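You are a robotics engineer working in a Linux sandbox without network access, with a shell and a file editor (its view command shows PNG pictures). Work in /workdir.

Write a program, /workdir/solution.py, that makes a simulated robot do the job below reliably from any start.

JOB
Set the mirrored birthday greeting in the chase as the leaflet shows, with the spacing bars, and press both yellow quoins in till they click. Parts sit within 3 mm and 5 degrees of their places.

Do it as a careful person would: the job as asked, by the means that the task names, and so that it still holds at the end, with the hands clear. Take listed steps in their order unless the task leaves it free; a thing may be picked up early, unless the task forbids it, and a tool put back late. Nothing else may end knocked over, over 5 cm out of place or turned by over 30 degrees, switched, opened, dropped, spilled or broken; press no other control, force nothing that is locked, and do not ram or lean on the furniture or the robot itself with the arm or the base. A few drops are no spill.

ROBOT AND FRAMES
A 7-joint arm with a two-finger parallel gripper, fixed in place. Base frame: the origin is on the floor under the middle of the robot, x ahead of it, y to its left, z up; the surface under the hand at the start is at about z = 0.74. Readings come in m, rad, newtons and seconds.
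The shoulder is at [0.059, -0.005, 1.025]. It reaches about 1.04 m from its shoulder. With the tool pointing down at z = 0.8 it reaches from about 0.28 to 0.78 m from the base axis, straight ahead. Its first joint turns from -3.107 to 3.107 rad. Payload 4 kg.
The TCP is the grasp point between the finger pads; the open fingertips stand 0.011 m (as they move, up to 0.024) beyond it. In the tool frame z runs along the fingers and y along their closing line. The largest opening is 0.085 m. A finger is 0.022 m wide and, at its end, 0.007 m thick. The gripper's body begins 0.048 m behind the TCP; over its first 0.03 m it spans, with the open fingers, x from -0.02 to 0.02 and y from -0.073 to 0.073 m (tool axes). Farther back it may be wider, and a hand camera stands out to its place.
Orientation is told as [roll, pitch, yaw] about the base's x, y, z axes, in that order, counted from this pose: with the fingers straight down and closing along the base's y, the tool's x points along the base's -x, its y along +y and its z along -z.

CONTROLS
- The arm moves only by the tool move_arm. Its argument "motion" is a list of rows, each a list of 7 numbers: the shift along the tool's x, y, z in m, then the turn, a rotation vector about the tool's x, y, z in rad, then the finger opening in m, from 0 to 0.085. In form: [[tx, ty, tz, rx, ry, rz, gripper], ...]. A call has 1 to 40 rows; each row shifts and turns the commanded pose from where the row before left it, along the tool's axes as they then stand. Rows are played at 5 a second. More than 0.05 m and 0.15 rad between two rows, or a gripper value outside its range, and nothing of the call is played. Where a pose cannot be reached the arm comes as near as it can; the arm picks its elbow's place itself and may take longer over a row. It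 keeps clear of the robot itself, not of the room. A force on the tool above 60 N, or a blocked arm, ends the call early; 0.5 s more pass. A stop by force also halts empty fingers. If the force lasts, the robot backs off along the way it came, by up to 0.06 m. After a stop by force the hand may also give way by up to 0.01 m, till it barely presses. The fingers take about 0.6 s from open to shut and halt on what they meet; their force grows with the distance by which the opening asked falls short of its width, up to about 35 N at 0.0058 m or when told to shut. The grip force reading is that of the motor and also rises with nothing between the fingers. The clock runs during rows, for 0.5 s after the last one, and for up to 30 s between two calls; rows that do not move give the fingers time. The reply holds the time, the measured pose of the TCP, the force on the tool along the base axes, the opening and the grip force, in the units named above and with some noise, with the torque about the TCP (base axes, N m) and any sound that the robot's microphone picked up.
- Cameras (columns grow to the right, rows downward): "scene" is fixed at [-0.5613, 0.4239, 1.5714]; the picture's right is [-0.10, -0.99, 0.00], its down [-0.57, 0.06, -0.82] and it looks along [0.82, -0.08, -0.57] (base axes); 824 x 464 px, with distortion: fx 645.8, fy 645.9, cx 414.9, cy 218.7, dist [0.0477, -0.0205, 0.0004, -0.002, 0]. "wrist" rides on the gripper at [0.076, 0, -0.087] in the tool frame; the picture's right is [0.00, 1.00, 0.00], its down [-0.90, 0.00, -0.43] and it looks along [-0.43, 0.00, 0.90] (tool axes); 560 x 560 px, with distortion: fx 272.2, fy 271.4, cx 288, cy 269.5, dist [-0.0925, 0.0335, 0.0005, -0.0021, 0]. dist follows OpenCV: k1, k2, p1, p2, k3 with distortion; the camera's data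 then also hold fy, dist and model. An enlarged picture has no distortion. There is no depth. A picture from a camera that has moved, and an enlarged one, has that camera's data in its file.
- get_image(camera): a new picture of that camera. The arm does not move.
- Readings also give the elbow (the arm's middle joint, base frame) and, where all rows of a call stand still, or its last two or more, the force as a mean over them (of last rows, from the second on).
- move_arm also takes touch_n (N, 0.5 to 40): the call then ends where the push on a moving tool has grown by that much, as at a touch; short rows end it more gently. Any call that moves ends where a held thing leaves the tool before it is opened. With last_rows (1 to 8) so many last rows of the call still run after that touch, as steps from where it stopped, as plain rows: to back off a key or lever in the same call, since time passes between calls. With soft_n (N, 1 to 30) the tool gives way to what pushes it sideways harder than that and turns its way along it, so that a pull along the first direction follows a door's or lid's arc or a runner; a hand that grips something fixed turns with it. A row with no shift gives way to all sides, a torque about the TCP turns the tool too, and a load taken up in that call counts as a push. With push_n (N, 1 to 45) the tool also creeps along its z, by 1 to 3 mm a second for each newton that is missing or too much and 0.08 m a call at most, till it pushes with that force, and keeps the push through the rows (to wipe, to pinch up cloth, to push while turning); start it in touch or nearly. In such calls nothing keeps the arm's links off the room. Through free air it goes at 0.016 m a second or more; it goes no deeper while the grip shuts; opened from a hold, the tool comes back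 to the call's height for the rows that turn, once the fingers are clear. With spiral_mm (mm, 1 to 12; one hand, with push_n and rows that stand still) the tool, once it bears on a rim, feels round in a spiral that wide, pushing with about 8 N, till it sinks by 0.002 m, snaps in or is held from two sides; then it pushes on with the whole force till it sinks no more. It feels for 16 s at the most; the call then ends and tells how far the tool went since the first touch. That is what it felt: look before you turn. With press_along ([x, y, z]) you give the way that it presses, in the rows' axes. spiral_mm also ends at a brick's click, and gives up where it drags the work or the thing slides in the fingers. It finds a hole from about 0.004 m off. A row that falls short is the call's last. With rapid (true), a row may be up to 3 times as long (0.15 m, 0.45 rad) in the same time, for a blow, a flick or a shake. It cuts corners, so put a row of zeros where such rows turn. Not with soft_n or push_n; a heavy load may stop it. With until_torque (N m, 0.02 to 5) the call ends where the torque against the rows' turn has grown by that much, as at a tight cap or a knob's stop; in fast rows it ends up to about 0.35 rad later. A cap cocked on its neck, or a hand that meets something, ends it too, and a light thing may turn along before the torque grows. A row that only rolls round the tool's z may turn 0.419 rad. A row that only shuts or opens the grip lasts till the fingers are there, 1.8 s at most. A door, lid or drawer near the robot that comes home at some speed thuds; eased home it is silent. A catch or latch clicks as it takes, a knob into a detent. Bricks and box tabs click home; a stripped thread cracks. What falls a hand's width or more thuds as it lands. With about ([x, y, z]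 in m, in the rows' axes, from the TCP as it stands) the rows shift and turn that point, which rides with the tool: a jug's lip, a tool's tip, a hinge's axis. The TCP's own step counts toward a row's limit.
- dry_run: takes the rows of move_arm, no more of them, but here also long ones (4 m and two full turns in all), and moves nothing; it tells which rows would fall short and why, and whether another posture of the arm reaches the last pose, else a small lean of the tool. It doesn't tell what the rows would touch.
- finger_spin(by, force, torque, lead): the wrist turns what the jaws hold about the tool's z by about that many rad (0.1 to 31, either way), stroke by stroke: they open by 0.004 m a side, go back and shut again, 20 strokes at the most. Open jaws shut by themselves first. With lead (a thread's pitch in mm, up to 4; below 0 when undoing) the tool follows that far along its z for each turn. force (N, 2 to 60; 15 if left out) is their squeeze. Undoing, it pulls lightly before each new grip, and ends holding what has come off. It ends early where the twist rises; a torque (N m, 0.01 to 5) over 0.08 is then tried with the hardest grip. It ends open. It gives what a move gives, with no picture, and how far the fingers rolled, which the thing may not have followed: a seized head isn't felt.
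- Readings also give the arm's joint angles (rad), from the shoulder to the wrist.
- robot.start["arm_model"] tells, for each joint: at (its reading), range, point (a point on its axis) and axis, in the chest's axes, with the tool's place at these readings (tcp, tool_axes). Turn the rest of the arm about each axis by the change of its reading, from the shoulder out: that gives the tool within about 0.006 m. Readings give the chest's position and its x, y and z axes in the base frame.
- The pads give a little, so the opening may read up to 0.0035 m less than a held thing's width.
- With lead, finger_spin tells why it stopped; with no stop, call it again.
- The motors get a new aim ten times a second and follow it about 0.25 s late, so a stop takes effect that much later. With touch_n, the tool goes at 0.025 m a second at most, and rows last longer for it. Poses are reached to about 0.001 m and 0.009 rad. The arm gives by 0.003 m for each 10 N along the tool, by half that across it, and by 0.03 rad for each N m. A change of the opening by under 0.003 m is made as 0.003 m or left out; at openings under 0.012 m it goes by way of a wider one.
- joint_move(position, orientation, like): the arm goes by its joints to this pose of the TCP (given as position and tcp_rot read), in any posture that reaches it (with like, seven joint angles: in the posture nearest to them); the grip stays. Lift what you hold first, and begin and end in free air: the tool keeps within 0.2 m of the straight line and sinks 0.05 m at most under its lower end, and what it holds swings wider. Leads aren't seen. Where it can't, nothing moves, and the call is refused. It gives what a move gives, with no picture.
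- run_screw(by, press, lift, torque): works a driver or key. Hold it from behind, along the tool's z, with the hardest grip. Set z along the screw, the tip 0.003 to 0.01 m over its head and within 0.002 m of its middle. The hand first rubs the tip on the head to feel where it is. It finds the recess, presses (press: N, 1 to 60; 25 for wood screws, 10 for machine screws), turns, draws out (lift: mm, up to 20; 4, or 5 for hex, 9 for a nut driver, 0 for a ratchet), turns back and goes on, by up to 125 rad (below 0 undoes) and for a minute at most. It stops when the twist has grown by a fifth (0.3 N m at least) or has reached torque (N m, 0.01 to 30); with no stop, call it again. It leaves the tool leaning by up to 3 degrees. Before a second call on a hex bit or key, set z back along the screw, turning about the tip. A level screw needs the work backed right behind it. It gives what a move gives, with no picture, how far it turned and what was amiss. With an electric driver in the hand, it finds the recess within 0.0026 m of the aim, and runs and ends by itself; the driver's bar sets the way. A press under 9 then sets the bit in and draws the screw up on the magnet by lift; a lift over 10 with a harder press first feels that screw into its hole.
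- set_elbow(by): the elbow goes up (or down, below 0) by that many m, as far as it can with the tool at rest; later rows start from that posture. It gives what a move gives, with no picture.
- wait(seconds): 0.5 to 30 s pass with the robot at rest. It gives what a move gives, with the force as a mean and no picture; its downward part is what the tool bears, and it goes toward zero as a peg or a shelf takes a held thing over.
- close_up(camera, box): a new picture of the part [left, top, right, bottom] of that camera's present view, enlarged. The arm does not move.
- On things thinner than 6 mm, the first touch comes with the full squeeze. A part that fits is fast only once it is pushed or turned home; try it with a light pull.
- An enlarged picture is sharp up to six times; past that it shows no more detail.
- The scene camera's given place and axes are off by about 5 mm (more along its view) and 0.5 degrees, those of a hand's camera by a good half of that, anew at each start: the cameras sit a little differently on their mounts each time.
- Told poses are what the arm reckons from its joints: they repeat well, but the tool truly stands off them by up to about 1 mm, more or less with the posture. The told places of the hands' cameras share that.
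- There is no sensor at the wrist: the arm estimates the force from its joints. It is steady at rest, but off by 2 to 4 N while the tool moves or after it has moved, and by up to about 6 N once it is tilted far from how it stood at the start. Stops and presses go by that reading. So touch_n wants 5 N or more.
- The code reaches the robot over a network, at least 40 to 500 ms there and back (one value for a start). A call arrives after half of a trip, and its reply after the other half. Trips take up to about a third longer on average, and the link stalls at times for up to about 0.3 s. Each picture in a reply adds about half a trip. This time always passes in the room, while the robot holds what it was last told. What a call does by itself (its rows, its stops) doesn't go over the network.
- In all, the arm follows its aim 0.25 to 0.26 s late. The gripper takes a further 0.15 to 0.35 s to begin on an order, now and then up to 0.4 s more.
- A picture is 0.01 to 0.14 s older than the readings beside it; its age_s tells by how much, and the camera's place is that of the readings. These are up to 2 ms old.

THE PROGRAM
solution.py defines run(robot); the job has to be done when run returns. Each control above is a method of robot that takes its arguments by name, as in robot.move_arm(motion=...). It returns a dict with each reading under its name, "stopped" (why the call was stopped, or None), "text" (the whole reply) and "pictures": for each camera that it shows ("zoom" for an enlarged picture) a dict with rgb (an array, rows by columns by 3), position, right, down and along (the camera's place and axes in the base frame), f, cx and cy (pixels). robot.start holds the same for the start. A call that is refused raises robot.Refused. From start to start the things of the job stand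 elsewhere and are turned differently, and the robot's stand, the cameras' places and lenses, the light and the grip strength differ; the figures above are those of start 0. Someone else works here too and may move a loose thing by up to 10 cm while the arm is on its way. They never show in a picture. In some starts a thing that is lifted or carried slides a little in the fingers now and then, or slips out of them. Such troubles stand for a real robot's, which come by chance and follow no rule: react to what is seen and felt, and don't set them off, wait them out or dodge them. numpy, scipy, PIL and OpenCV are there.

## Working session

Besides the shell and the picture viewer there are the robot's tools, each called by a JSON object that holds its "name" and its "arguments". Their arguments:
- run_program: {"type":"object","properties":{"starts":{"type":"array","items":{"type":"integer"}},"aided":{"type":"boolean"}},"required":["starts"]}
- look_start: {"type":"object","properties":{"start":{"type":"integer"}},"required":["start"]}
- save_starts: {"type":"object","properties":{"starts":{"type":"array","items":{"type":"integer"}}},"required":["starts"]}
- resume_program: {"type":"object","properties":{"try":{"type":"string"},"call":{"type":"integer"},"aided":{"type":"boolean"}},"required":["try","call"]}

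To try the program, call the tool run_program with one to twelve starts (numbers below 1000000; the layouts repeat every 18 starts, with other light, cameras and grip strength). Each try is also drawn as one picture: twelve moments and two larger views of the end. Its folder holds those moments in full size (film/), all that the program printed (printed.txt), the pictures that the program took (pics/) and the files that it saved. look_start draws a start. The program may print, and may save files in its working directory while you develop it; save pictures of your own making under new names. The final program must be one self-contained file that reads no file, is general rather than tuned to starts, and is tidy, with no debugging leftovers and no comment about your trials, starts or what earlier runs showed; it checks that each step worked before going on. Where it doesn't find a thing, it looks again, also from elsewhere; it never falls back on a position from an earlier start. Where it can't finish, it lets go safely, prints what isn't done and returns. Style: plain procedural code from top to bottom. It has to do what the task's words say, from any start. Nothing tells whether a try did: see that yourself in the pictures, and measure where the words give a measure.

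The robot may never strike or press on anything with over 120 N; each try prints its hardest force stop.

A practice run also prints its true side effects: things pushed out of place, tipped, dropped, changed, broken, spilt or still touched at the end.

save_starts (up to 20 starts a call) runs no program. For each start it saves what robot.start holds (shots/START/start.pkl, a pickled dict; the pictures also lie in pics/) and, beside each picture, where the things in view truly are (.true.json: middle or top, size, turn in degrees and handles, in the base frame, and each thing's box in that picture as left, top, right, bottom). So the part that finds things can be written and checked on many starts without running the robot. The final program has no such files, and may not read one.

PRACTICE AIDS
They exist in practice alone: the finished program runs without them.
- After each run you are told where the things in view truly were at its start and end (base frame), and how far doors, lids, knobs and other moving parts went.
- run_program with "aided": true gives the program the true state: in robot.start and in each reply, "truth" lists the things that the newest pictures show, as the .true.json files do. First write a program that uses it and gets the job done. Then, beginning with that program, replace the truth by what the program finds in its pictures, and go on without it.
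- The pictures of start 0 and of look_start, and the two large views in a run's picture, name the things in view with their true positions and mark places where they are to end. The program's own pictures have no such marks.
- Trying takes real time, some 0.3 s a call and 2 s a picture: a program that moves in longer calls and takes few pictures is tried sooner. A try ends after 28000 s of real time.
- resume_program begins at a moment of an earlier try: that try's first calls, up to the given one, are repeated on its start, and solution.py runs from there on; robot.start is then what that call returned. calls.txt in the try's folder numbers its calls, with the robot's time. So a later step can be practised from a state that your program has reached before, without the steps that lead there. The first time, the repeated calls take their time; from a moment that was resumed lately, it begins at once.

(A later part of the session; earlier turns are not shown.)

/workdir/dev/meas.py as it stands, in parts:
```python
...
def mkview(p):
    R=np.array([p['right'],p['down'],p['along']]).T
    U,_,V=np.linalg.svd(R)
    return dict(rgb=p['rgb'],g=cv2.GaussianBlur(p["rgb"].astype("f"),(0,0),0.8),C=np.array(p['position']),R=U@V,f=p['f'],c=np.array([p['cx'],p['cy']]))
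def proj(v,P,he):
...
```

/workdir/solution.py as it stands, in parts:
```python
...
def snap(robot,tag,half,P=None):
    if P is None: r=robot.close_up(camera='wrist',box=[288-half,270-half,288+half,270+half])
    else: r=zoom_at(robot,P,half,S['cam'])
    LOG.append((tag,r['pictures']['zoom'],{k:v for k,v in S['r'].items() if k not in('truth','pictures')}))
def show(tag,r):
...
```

View /workdir/v/a.png

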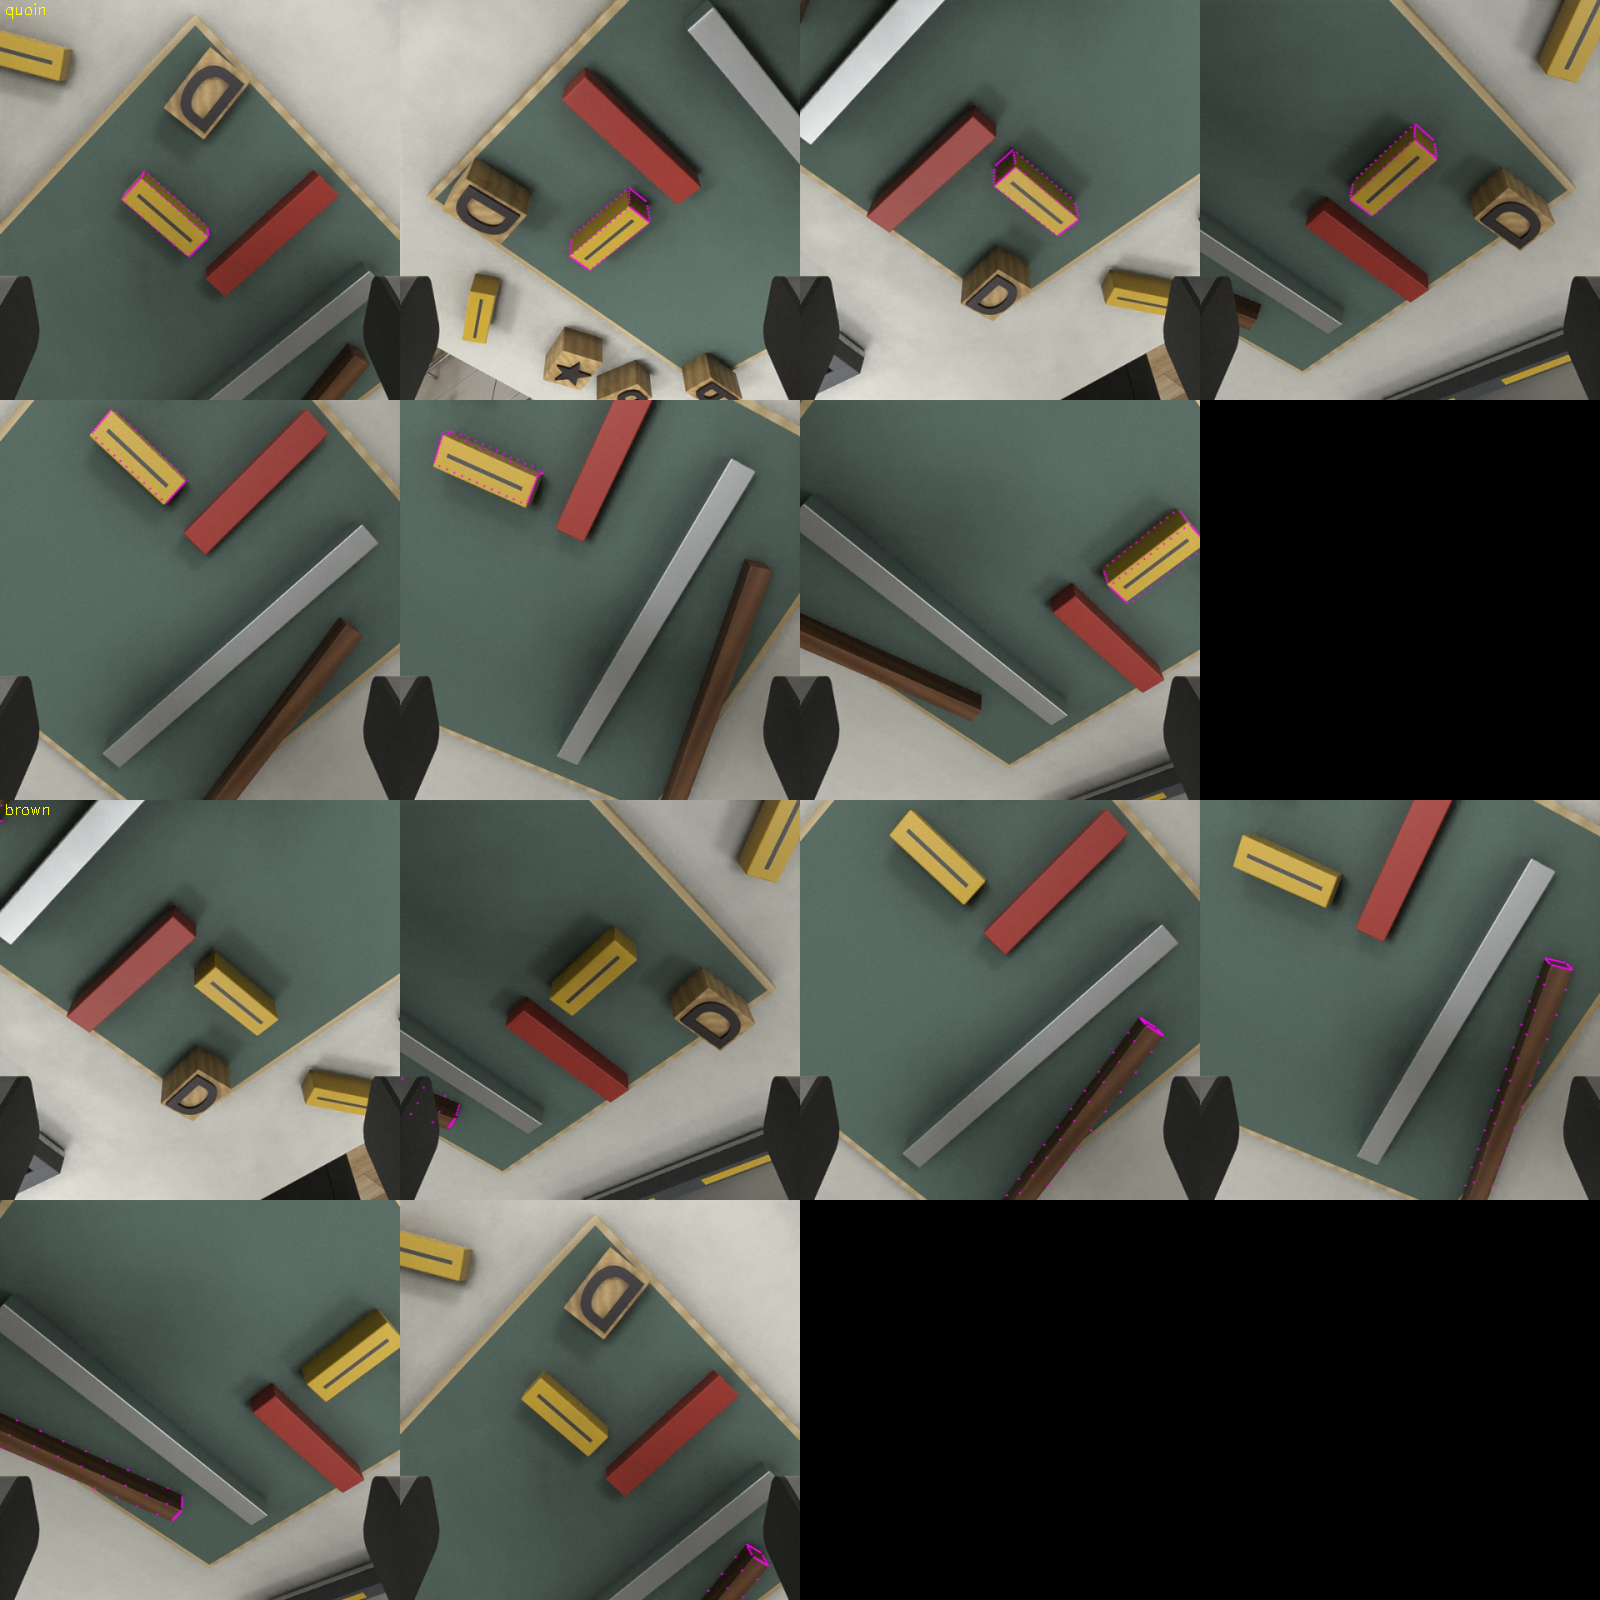

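```bash
cd /workdir; cat > dev/ortho0.py <<'E'
import cv2,numpy as np,pickle,json
ims=[]
for s in range(18):
    d=pickle.load(open(f'shots/{s}/start.pkl','rb')); p=d['pictures']['scene']
    R=np.array([p['right'],p['down'],p['along']]).T
    k=400
    X,Y=np.meshgrid(1.1-np.arange(int(1.2*k))/k,0.95-np.arange(int(1.7*k))/k,indexing='ij')
    P=np.stack([X,Y,X*0+0.752],-1).reshape(-1,3); q=(P-p['position'])@R
    K=np.array([[p['f'],0,p['cx']],[0,p['fy'],p['cy']],[0,0,1]])
    uv=cv2.projectPoints(q,np.zeros(3),np.zeros(3),K,p['dist'])[0].reshape(*X.shape,2).astype('f')
    im=cv2.remap(p['rgb'][...,::-1].copy(),uv[...,0],uv[...,1],cv2.INTER_LINEAR)
    for r in (0.3,0.78,0.9): cv2.circle(im,(int(.95*k),int(1.1*k)),int(r*k),(255,0,255),1)
    cv2.putText(im,str(s),(5,25),0,.9,(0,255,255),2)
    ims.append(im)
for j in range(2): cv2.imwrite(f'v/o{j}.png',np.vstack([np.hstack(ims[9*j+i:9*j+i+3]) for i in (0,3,6)]))
E
python3 dev/ortho0.py
```

```text
(no output)
```

View /workdir/v/o0.png

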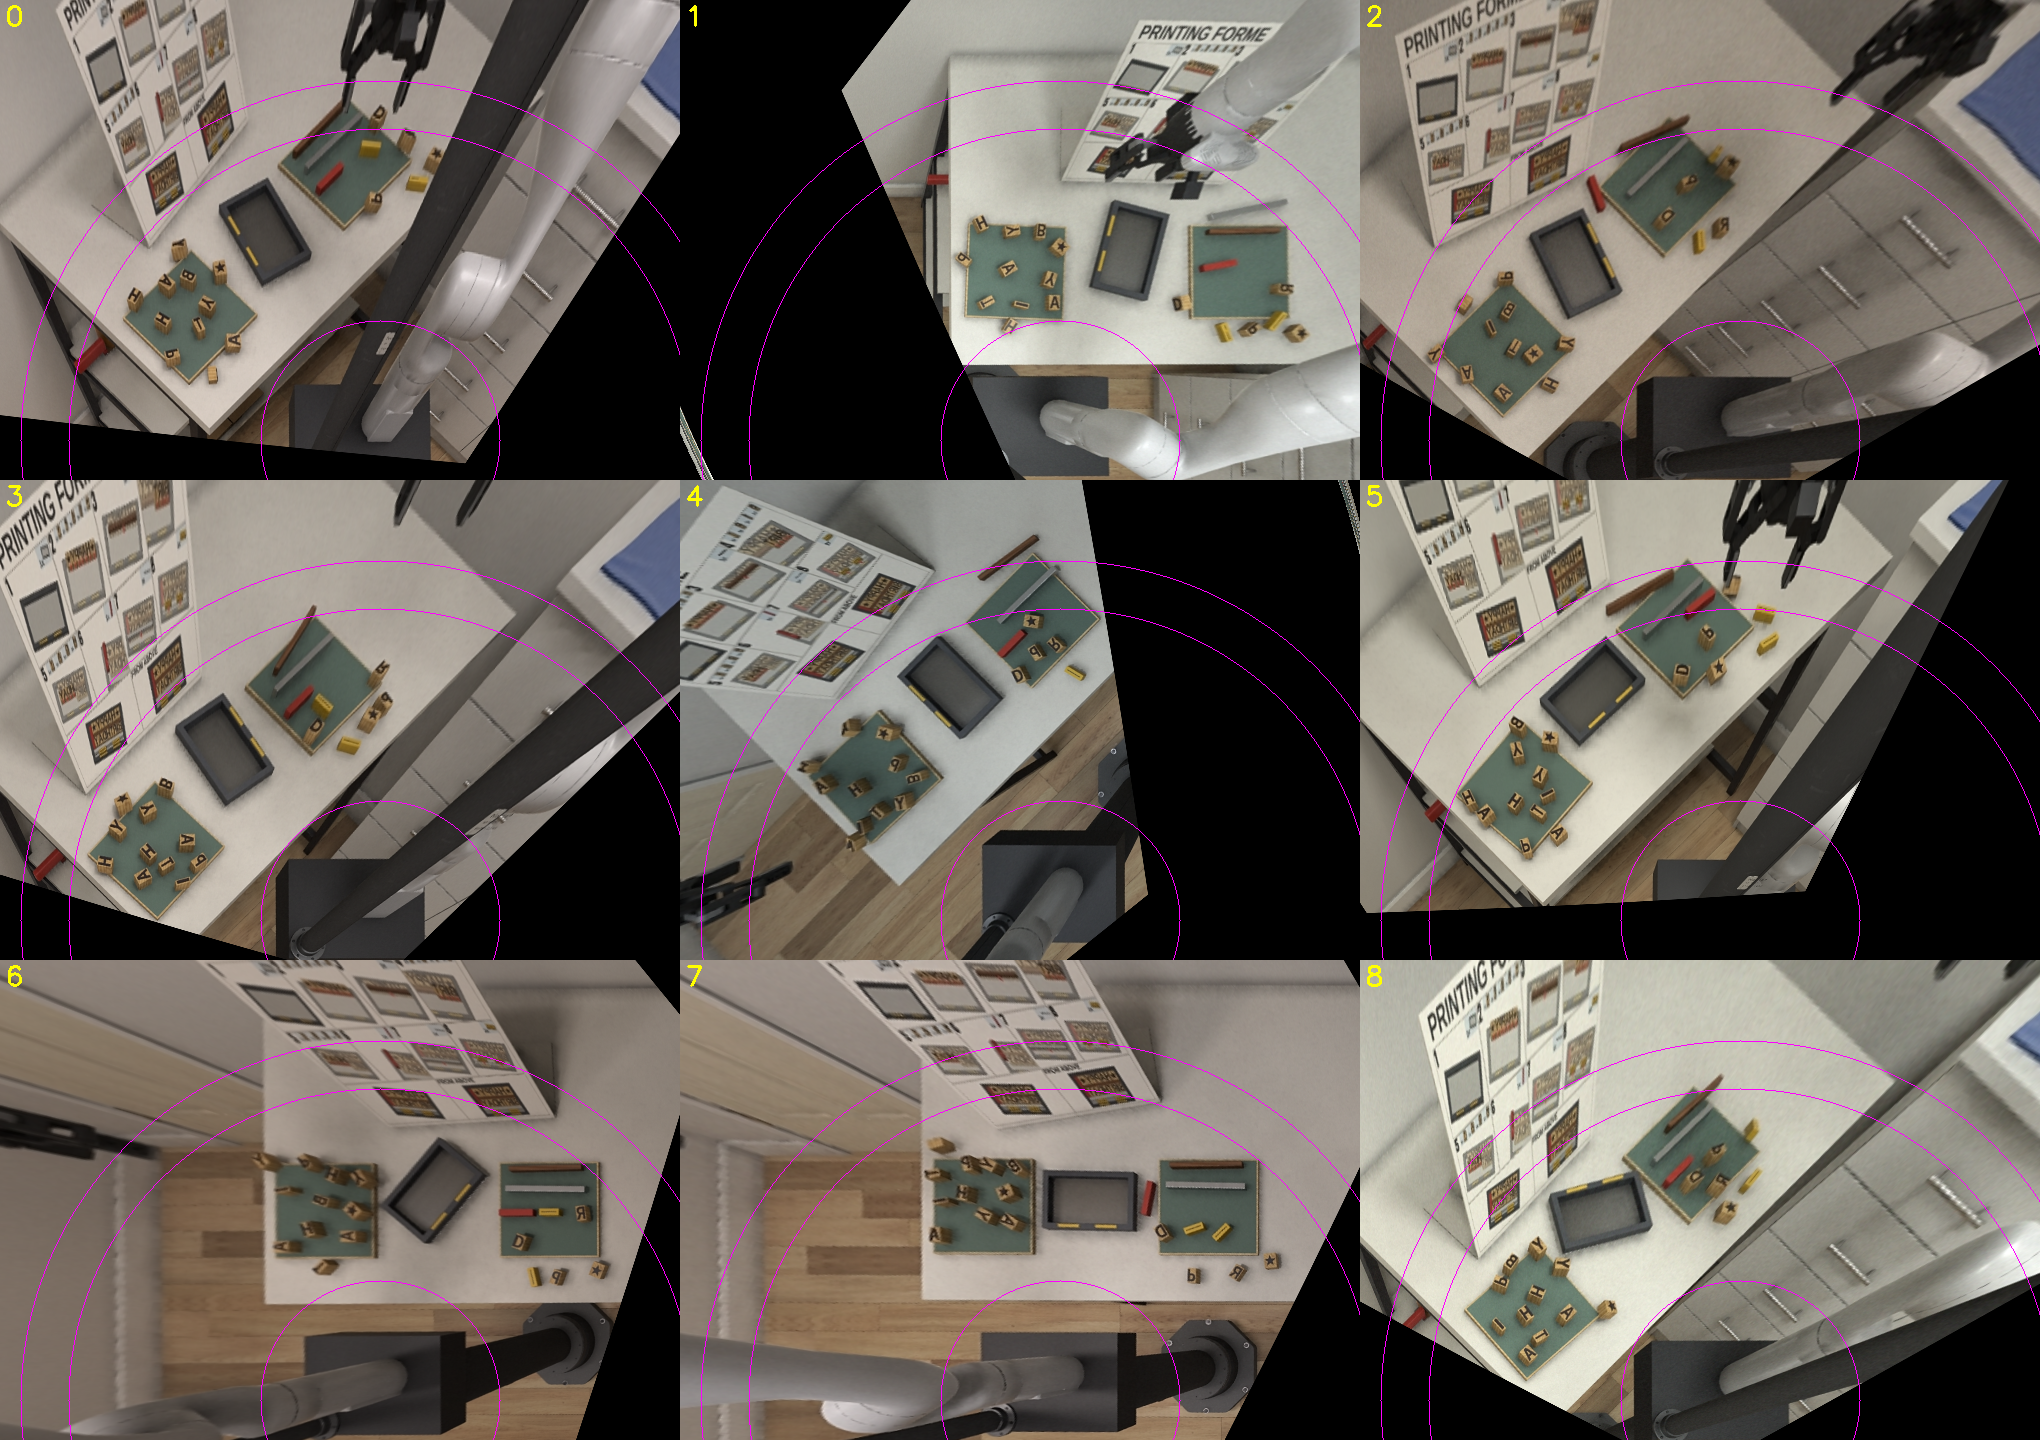

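View /workdir/v/o1.png

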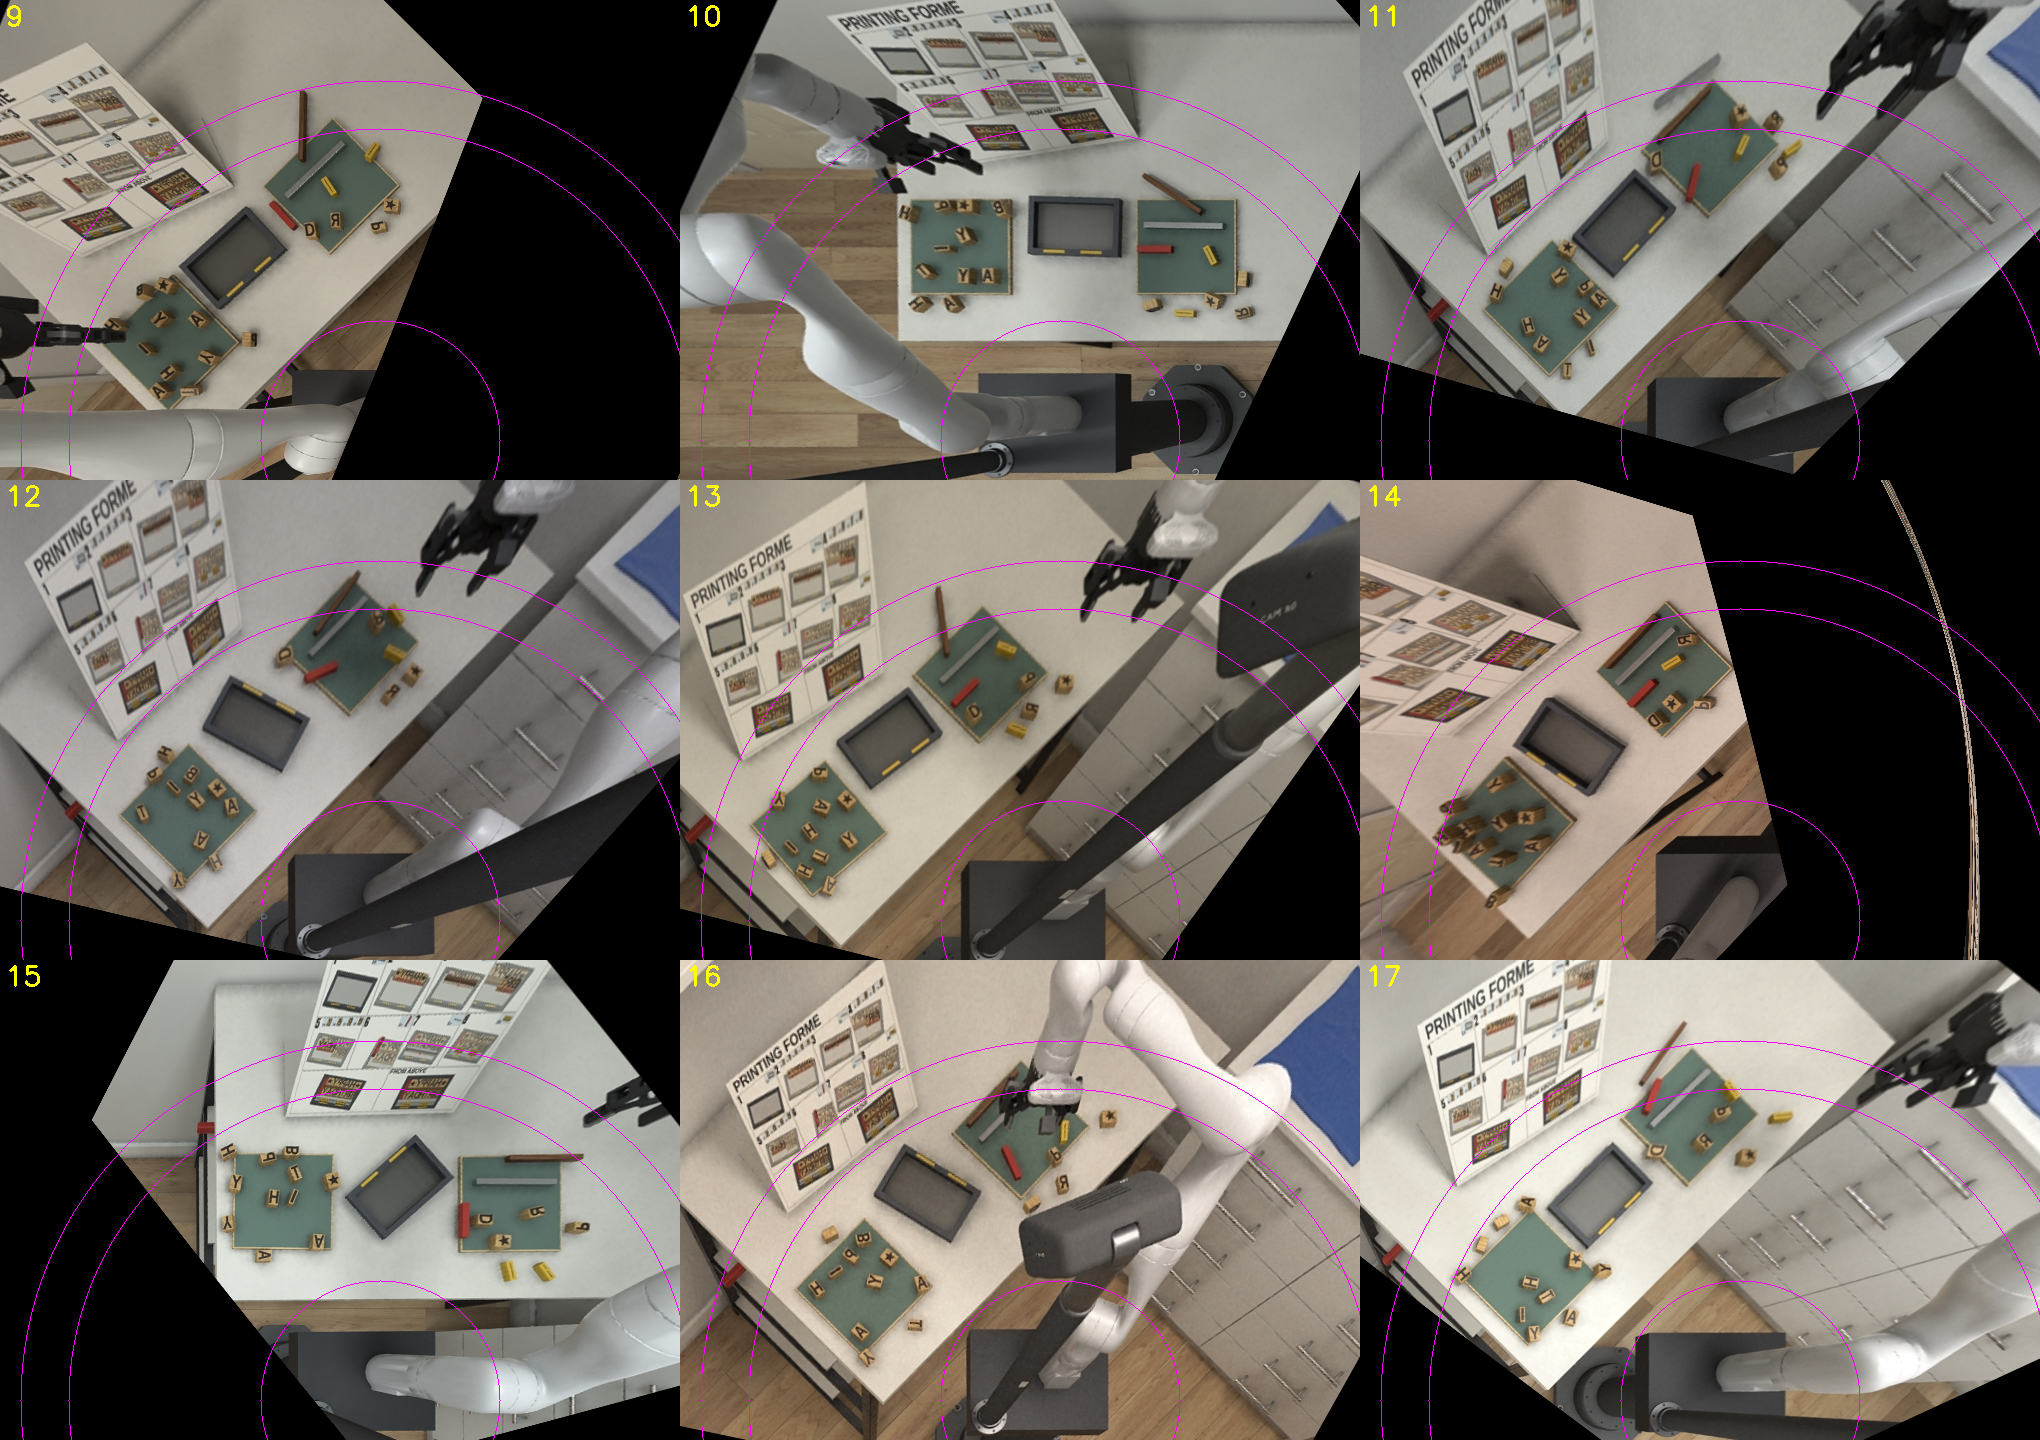

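```bash
cd /workdir; python3 - <<'E'
import pickle
for s in range(18):
    d=pickle.load(open(f'shots/{s}/start.pkl','rb')); w=d['pictures']['wrist']
    print(s,d['joint angles'],w['f'],w['cx'],w['cy'],w['dist'],w['rgb'].shape, d['arm_model']['point'][0])
E
cat > dev/p1_motion.py <<'E'
import cv2
import numpy as np
from scipy.spatial.transform import Rotation

UP = np.array([0.0, 0.0, 1.0])
DOWN = np.diag([-1.0, 1.0, -1.0])          # tool axes at roll = pitch = yaw = 0
SHOULDER = np.array([0.06, 0.0, 1.025])
UPPER_ARM, FOREARM, HAND = 0.4208, 0.3143, 0.3095
CAMERA_AT = np.array([0.076, 0.0, -0.087])
CAMERA_AXES = np.array([[0, -0.9027, -0.4302], [1, 0, 0], [0, -0.4302, 0.9027]])
OPEN = 0.085
S = {}


def turn(vector):
    return cv2.Rodrigues(np.asarray(vector, float))[0]


def turn_vector(R):
    return Rotation.from_matrix(R).as_rotvec()


def about_z(angle):
    return turn([0.0, 0.0, angle])


def unit(v):
    return v / np.maximum(np.linalg.norm(v, axis=-1, keepdims=True), 1e-12)


def wrap(angle):
    return (angle + np.pi) % (2 * np.pi) - np.pi


def note(reply):
    S["reply"] = reply
    S["p"] = np.array(reply["position"], float)
    S["R"] = Rotation.from_euler("xyz", reply["tcp_rot"]).as_matrix() @ DOWN
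    return reply


def lean_and_heading(R):
    q = Rotation.from_matrix(R @ DOWN).as_quat()
    heading = wrap(2 * np.arctan2(q[2], q[3]))
    return turn_vector(R @ DOWN @ about_z(-heading)), heading


def bearing(p, R):
    wrist = p - HAND * R[:, 2] - SHOULDER
    return np.arctan2(wrist[1], wrist[0])


def in_reach(p, R, slack=0.0):
    wrist = p - HAND * R[:, 2] - SHOULDER
    d = np.linalg.norm(wrist)
    if not 0.29 + slack < d < 0.727 - slack or np.hypot(*wrist[:2]) < 0.2:
        return False
    along = (UPPER_ARM ** 2 - FOREARM ** 2 + d * d) / (2 * d)
    e = wrist / d
    elbow = along * e + np.sqrt(UPPER_ARM ** 2 - along ** 2) * unit(UP - e[2] * e)
    return unit(wrist - elbow) @ R[:, 2] > np.cos(1.9)


def heading_change(p, R):
    """Turn about the vertical that leads to this pose within the range of the last joint."""
    now = lean_and_heading(S["aim"][1])[1] - bearing(*S["aim"])
    guess = S["reply"]["joint angles"][6] - np.pi
    now = guess + wrap(now - guess)
    goal = now + wrap(lean_and_heading(R)[1] - bearing(p, R) - now)
    if goal > 0.1:
        goal -= 2 * np.pi
    if goal < -2 * np.pi - 0.1:
        goal += 2 * np.pi
    return goal - now + wrap(bearing(p, R) - bearing(*S["aim"]))


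def line_to(p, R, step=0.035):
    p0, R0 = S["aim"]
    lean0, heading0 = lean_and_heading(R0)
    lean1, heading1 = lean_and_heading(R)
    swing = wrap(heading1 - heading0)
    if abs(swing) > 0.15:
        swing = heading_change(p, R)
    angle = abs(swing) + np.linalg.norm(lean1 - lean0)
    n = int(max(1, np.ceil(np.linalg.norm(p - p0) / step), np.ceil(angle / 0.14)))
    return [(p0 + t * (p - p0), turn(lean0 + t * (lean1 - lean0)) @ about_z(heading0 + t * swing) @ DOWN)
            for t in np.arange(1, n + 1) / n]


def play(poses, opening=None, rest=0, **options):
    if opening is not None:
        S["opening"] = float(np.clip(opening, 0.0, OPEN))
    rows, (p, R) = [], S["aim"]
    for q, Q in poses:
        rows.append([*map(float, R.T @ (q - p)), *map(float, turn_vector(R.T @ Q)), S["opening"]])
        p, R = q, Q
    rows += [[0.0] * 6 + [S["opening"]]] * rest
    for i in range(0, len(rows), 40):
        reply = note(S["robot"].move_arm(motion=rows[i:i + 40], **options))
        if reply["stopped"]:
            break
    off = np.linalg.norm(S["p"] - p) > 0.004 or np.linalg.norm(turn_vector(S["R"] @ R.T)) > 0.03
    S["aim"] = (S["p"], S["R"]) if reply["stopped"] or off else (p, R)
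    return not (reply["stopped"] or off)


def move(p, R, opening=None, step=0.035, rest=0, **options):
    return play(line_to(np.asarray(p, float), R, step), opening, rest, **options)
E
cat > dev/t_survey.py <<'E'

import pickle
LOG=[]
def pix(P):
    cam=S['robot'].start['pictures']['wrist']
    q=(S['R']@CAMERA_AXES).T@(np.array(P)-S['p']-S['R']@CAMERA_AT)
    K=np.array([[cam['f'],0,cam['cx']],[0,cam['fy'],cam['cy']],[0,0,1]])
    return cv2.projectPoints(q[None],np.zeros(3),np.zeros(3),K,cam['dist'])[0].ravel()
def snap(tag,box):
    r=S['robot'].close_up(camera='wrist',box=[int(b) for b in box])
    LOG.append((tag,r['pictures']['zoom'],{k:v for k,v in S['reply'].items() if k not in('truth','pictures')}))
def snap_at(tag,P,half):
    u=np.clip(pix(P),half,560-half); snap(tag,[u[0]-half,u[1]-half,u[0]+half,u[1]+half])
def show(tag):
    r=S['reply']; print(tag,r['time_s'],'err',np.round((S['p']-S['aim'][0])*1e3,1),np.round(turn_vector(S['R']@S['aim'][1].T)*1e3,1),r['joint angles'],r['stopped'])
def begin(robot):
    S['robot']=robot; note(robot.start); S['aim']=(S['p'],S['R']); S['opening']=OPEN
def normalise(p):
    az=np.arctan2(p[1],p[0]-0.06)
    note(S['robot'].joint_move(position=[float(x) for x in p],orientation=[0.0,0.0,float(wrap(az-np.pi/2))],like=[float(az),0.4,0,1.5,0,1.2,1.57]))
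    S['aim']=(np.array(p),about_z(az-np.pi/2)@DOWN); show('jm'); print(S['reply']['text'][:200])
def cam_to(C,yaw,lean=(0,0,0)):
    R=turn(lean)@about_z(yaw)@DOWN; p=np.array(C)-R@CAMERA_AT
    if not in_reach(p,R): print('out of reach',C,yaw); return False
    move(p,R,rest=3); show('cam'); return True
def run(robot):
    begin(robot)
    T=robot.start['truth']; C=np.array(T[0]['centre']); cy=np.radians(T[0]['yaw'])
    az=np.arctan2(C[1],C[0]-.06)
    normalise([0.06+0.42*np.cos(az),0.42*np.sin(az),1.05])
    for psi in (-0.1,-1.6,-3.14,-4.7):
        yaw=az+psi; Q=about_z(yaw)
        for off,h,half in (((-.05,0),0.30,150),((-.05,.12),0.25,150),((-.05,-.12),0.25,150),((-.06,0),0.17,190),((-.16,0),0.36,120)):
            if cam_to(C+Q@[*off,h],yaw): snap_at('chase',C,half)
    for k,lean in enumerate(((0.35,0,0),(-0.35,0,0),(0,-0.35,0),(0,0.3,0))):
        R=turn(about_z(az)@lean)@about_z(az-3.14)@DOWN
        d=R@unit(np.array([-.15,0,1.]))
        if cam_to(C-0.28*d,az-3.14,about_z(az)@lean): snap_at('chase',C,150)
    # precision tests
    rng=np.random.default_rng(0)
    R=about_z(az-2)@DOWN
    move(C+[0,0,.09],R,rest=3); show('base')
    for style in ('plain','slow','kick'):
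        for k in range(6):
            p=C+[0,0,.08]+np.r_[rng.uniform(-1,1,2)*.001,0]; Q=turn(rng.uniform(-1,1,3)*.008)@R
            move(p+[0,0,.012],Q)
            if style=='plain': play([(p+[0,0,.006],Q),(p,Q)],rest=2)
            if style=='slow': move(p,Q,step=.003,rest=2,touch_n=8)
            if style=='kick': play([(p+[0,0,.006],about_z(.03)@Q),(p,Q)],rest=2)
            show(style)
    pickle.dump(LOG,open('log.pkl','wb'))
E
cat dev/p1_motion.py dev/t_survey.py > solution.py
```

```text
0 [-0.257, 0.475, -0.85, 1.604, 0.374, 1.234, 2.475] 272.2 288.0 269.5 [-0.0925  0.0335  0.0005 -0.0021  0.    ] (560, 560, 3) [0.06, 0.0, -0.1284]
1 [-0.562, 0.627, -0.942, 1.408, 0.504, 1.36, 2.751] 272.2 288.0 269.5 [-0.0925  0.0335  0.0005 -0.0021  0.    ] (560, 560, 3) [0.06, 0.0, -0.1284]
2 [-0.459, 0.628, -0.932, 1.421, 0.504, 1.346, 2.646] 272.2 288.0 269.5 [-0.0925  0.0335  0.0005 -0.0021  0.    ] (560, 560, 3) [0.06, 0.0, -0.1284]
3 [-0.051, 0.291, -0.656, 1.604, 0.182, 1.309, 2.508] 272.2 288.0 269.5 [-0.0925  0.0335  0.0005 -0.0021  0.    ] (560, 560, 3) [0.06, 0.0, -0.1284]
4 [0.976, 0.367, -0.051, 1.501, 0.019, 1.272, 2.114] 272.2 288.0 269.5 [-0.0925  0.0335  0.0005 -0.0021  0.    ] (560, 560, 3) [0.06, 0.0, -0.1284]
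5 [-0.358, 0.405, -0.92, 1.628, 0.335, 1.274, 2.52] 272.2 288.0 269.5 [-0.0925  0.0335  0.0005 -0.0021  0.    ] (560, 560, 3) [0.06, 0.0, -0.1284]
6 [-0.616, 0.557, -1.159, 1.508, 0.513, 1.412, 2.573] 272.2 288.0 269.5 [-0.0925  0.0335  0.0005 -0.0021  0.    ] (560, 560, 3) [0.06, 0.0, -0.1284]
7 [0.527, 0.384, -0.168, 1.267, 0.063, 1.496, 2.457] 272.2 288.0 269.5 [-0.0925  0.0335  0.0005 -0.0021  0.    ] (560, 560, 3) [0.06, 0.0, -0.1284]
8 [-0.698, 0.419, -1.105, 1.567, 0.379, 1.389, 2.702] 272.2 288.0 269.5 [-0.0925  0.0335  0.0005 -0.0021  0.    ] (560, 560, 3) [0.06, 0.0, -0.1284]
9 [1.157, 0.363, 0.0, 1.52, -0.003, 1.258, 1.986] 272.2 288.0 269.5 [-0.0925  0.0335  0.0005 -0.0021  0.    ] (560, 560, 3) [0.06, 0.0, -0.1284]
10 [-0.525, 0.606, -0.923, 1.375, 0.48, 1.393, 2.747] 272.2 288.0 269.5 [-0.0925  0.0335  0.0005 -0.0021  0.    ] (560, 560, 3) [0.06, 0.0, -0.1284]
11 [2.272, -0.749, 1.389, 1.625, 0.737, 1.653, 2.269] 272.2 288.0 269.5 [-0.0925  0.0335  0.0005 -0.0021  0.    ] (560, 560, 3) [0.06, 0.0, -0.1284]
12 [-0.567, 0.707, -1.094, 1.44, 0.63, 1.374, 2.594] 272.2 288.0 269.5 [-0.0925  0.0335  0.0005 -0.0021  0.    ] (560, 560, 3) [0.06, 0.0, -0.1284]
13 [-0.693, 0.408, -1.361, 1.539, 0.4, 1.517, 2.468] 272.2 288.0 269.5 [-0.0925  0.0335  0.0005 -0.0021  0.    ] (560, 560, 3) [0.06, 0.0, -0.1284]
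14 [1.239, 0.325, 0.003, 1.363, 0.0, 1.454, 1.906] 272.2 288.0 269.5 [-0.0925  0.0335  0.0005 -0.0021  0.    ] (560, 560, 3) [0.06, 0.0, -0.1284]
15 [-0.024, 0.496, 0.684, 1.367, -0.309, 1.388, -2.438] 272.2 288.0 269.5 [-0.0925  0.0335  0.0005 -0.0021  0.    ] (560, 560, 3) [0.06, 0.0, -0.1284]
16 [-0.37, 0.407, -1.114, 1.466, 0.365, 1.494, 2.407] 272.2 288.0 269.5 [-0.0925  0.0335  0.0005 -0.0021  0.    ] (560, 560, 3) [0.06, 0.0, -0.1284]
17 [0.314, 0.524, 0.756, 1.459, -0.363, 1.302, -2.674] 272.2 288.0 269.5 [-0.0925  0.0335  0.0005 -0.0021  0.    ] (560, 560, 3) [0.06, 0.0, -0.1284]
```

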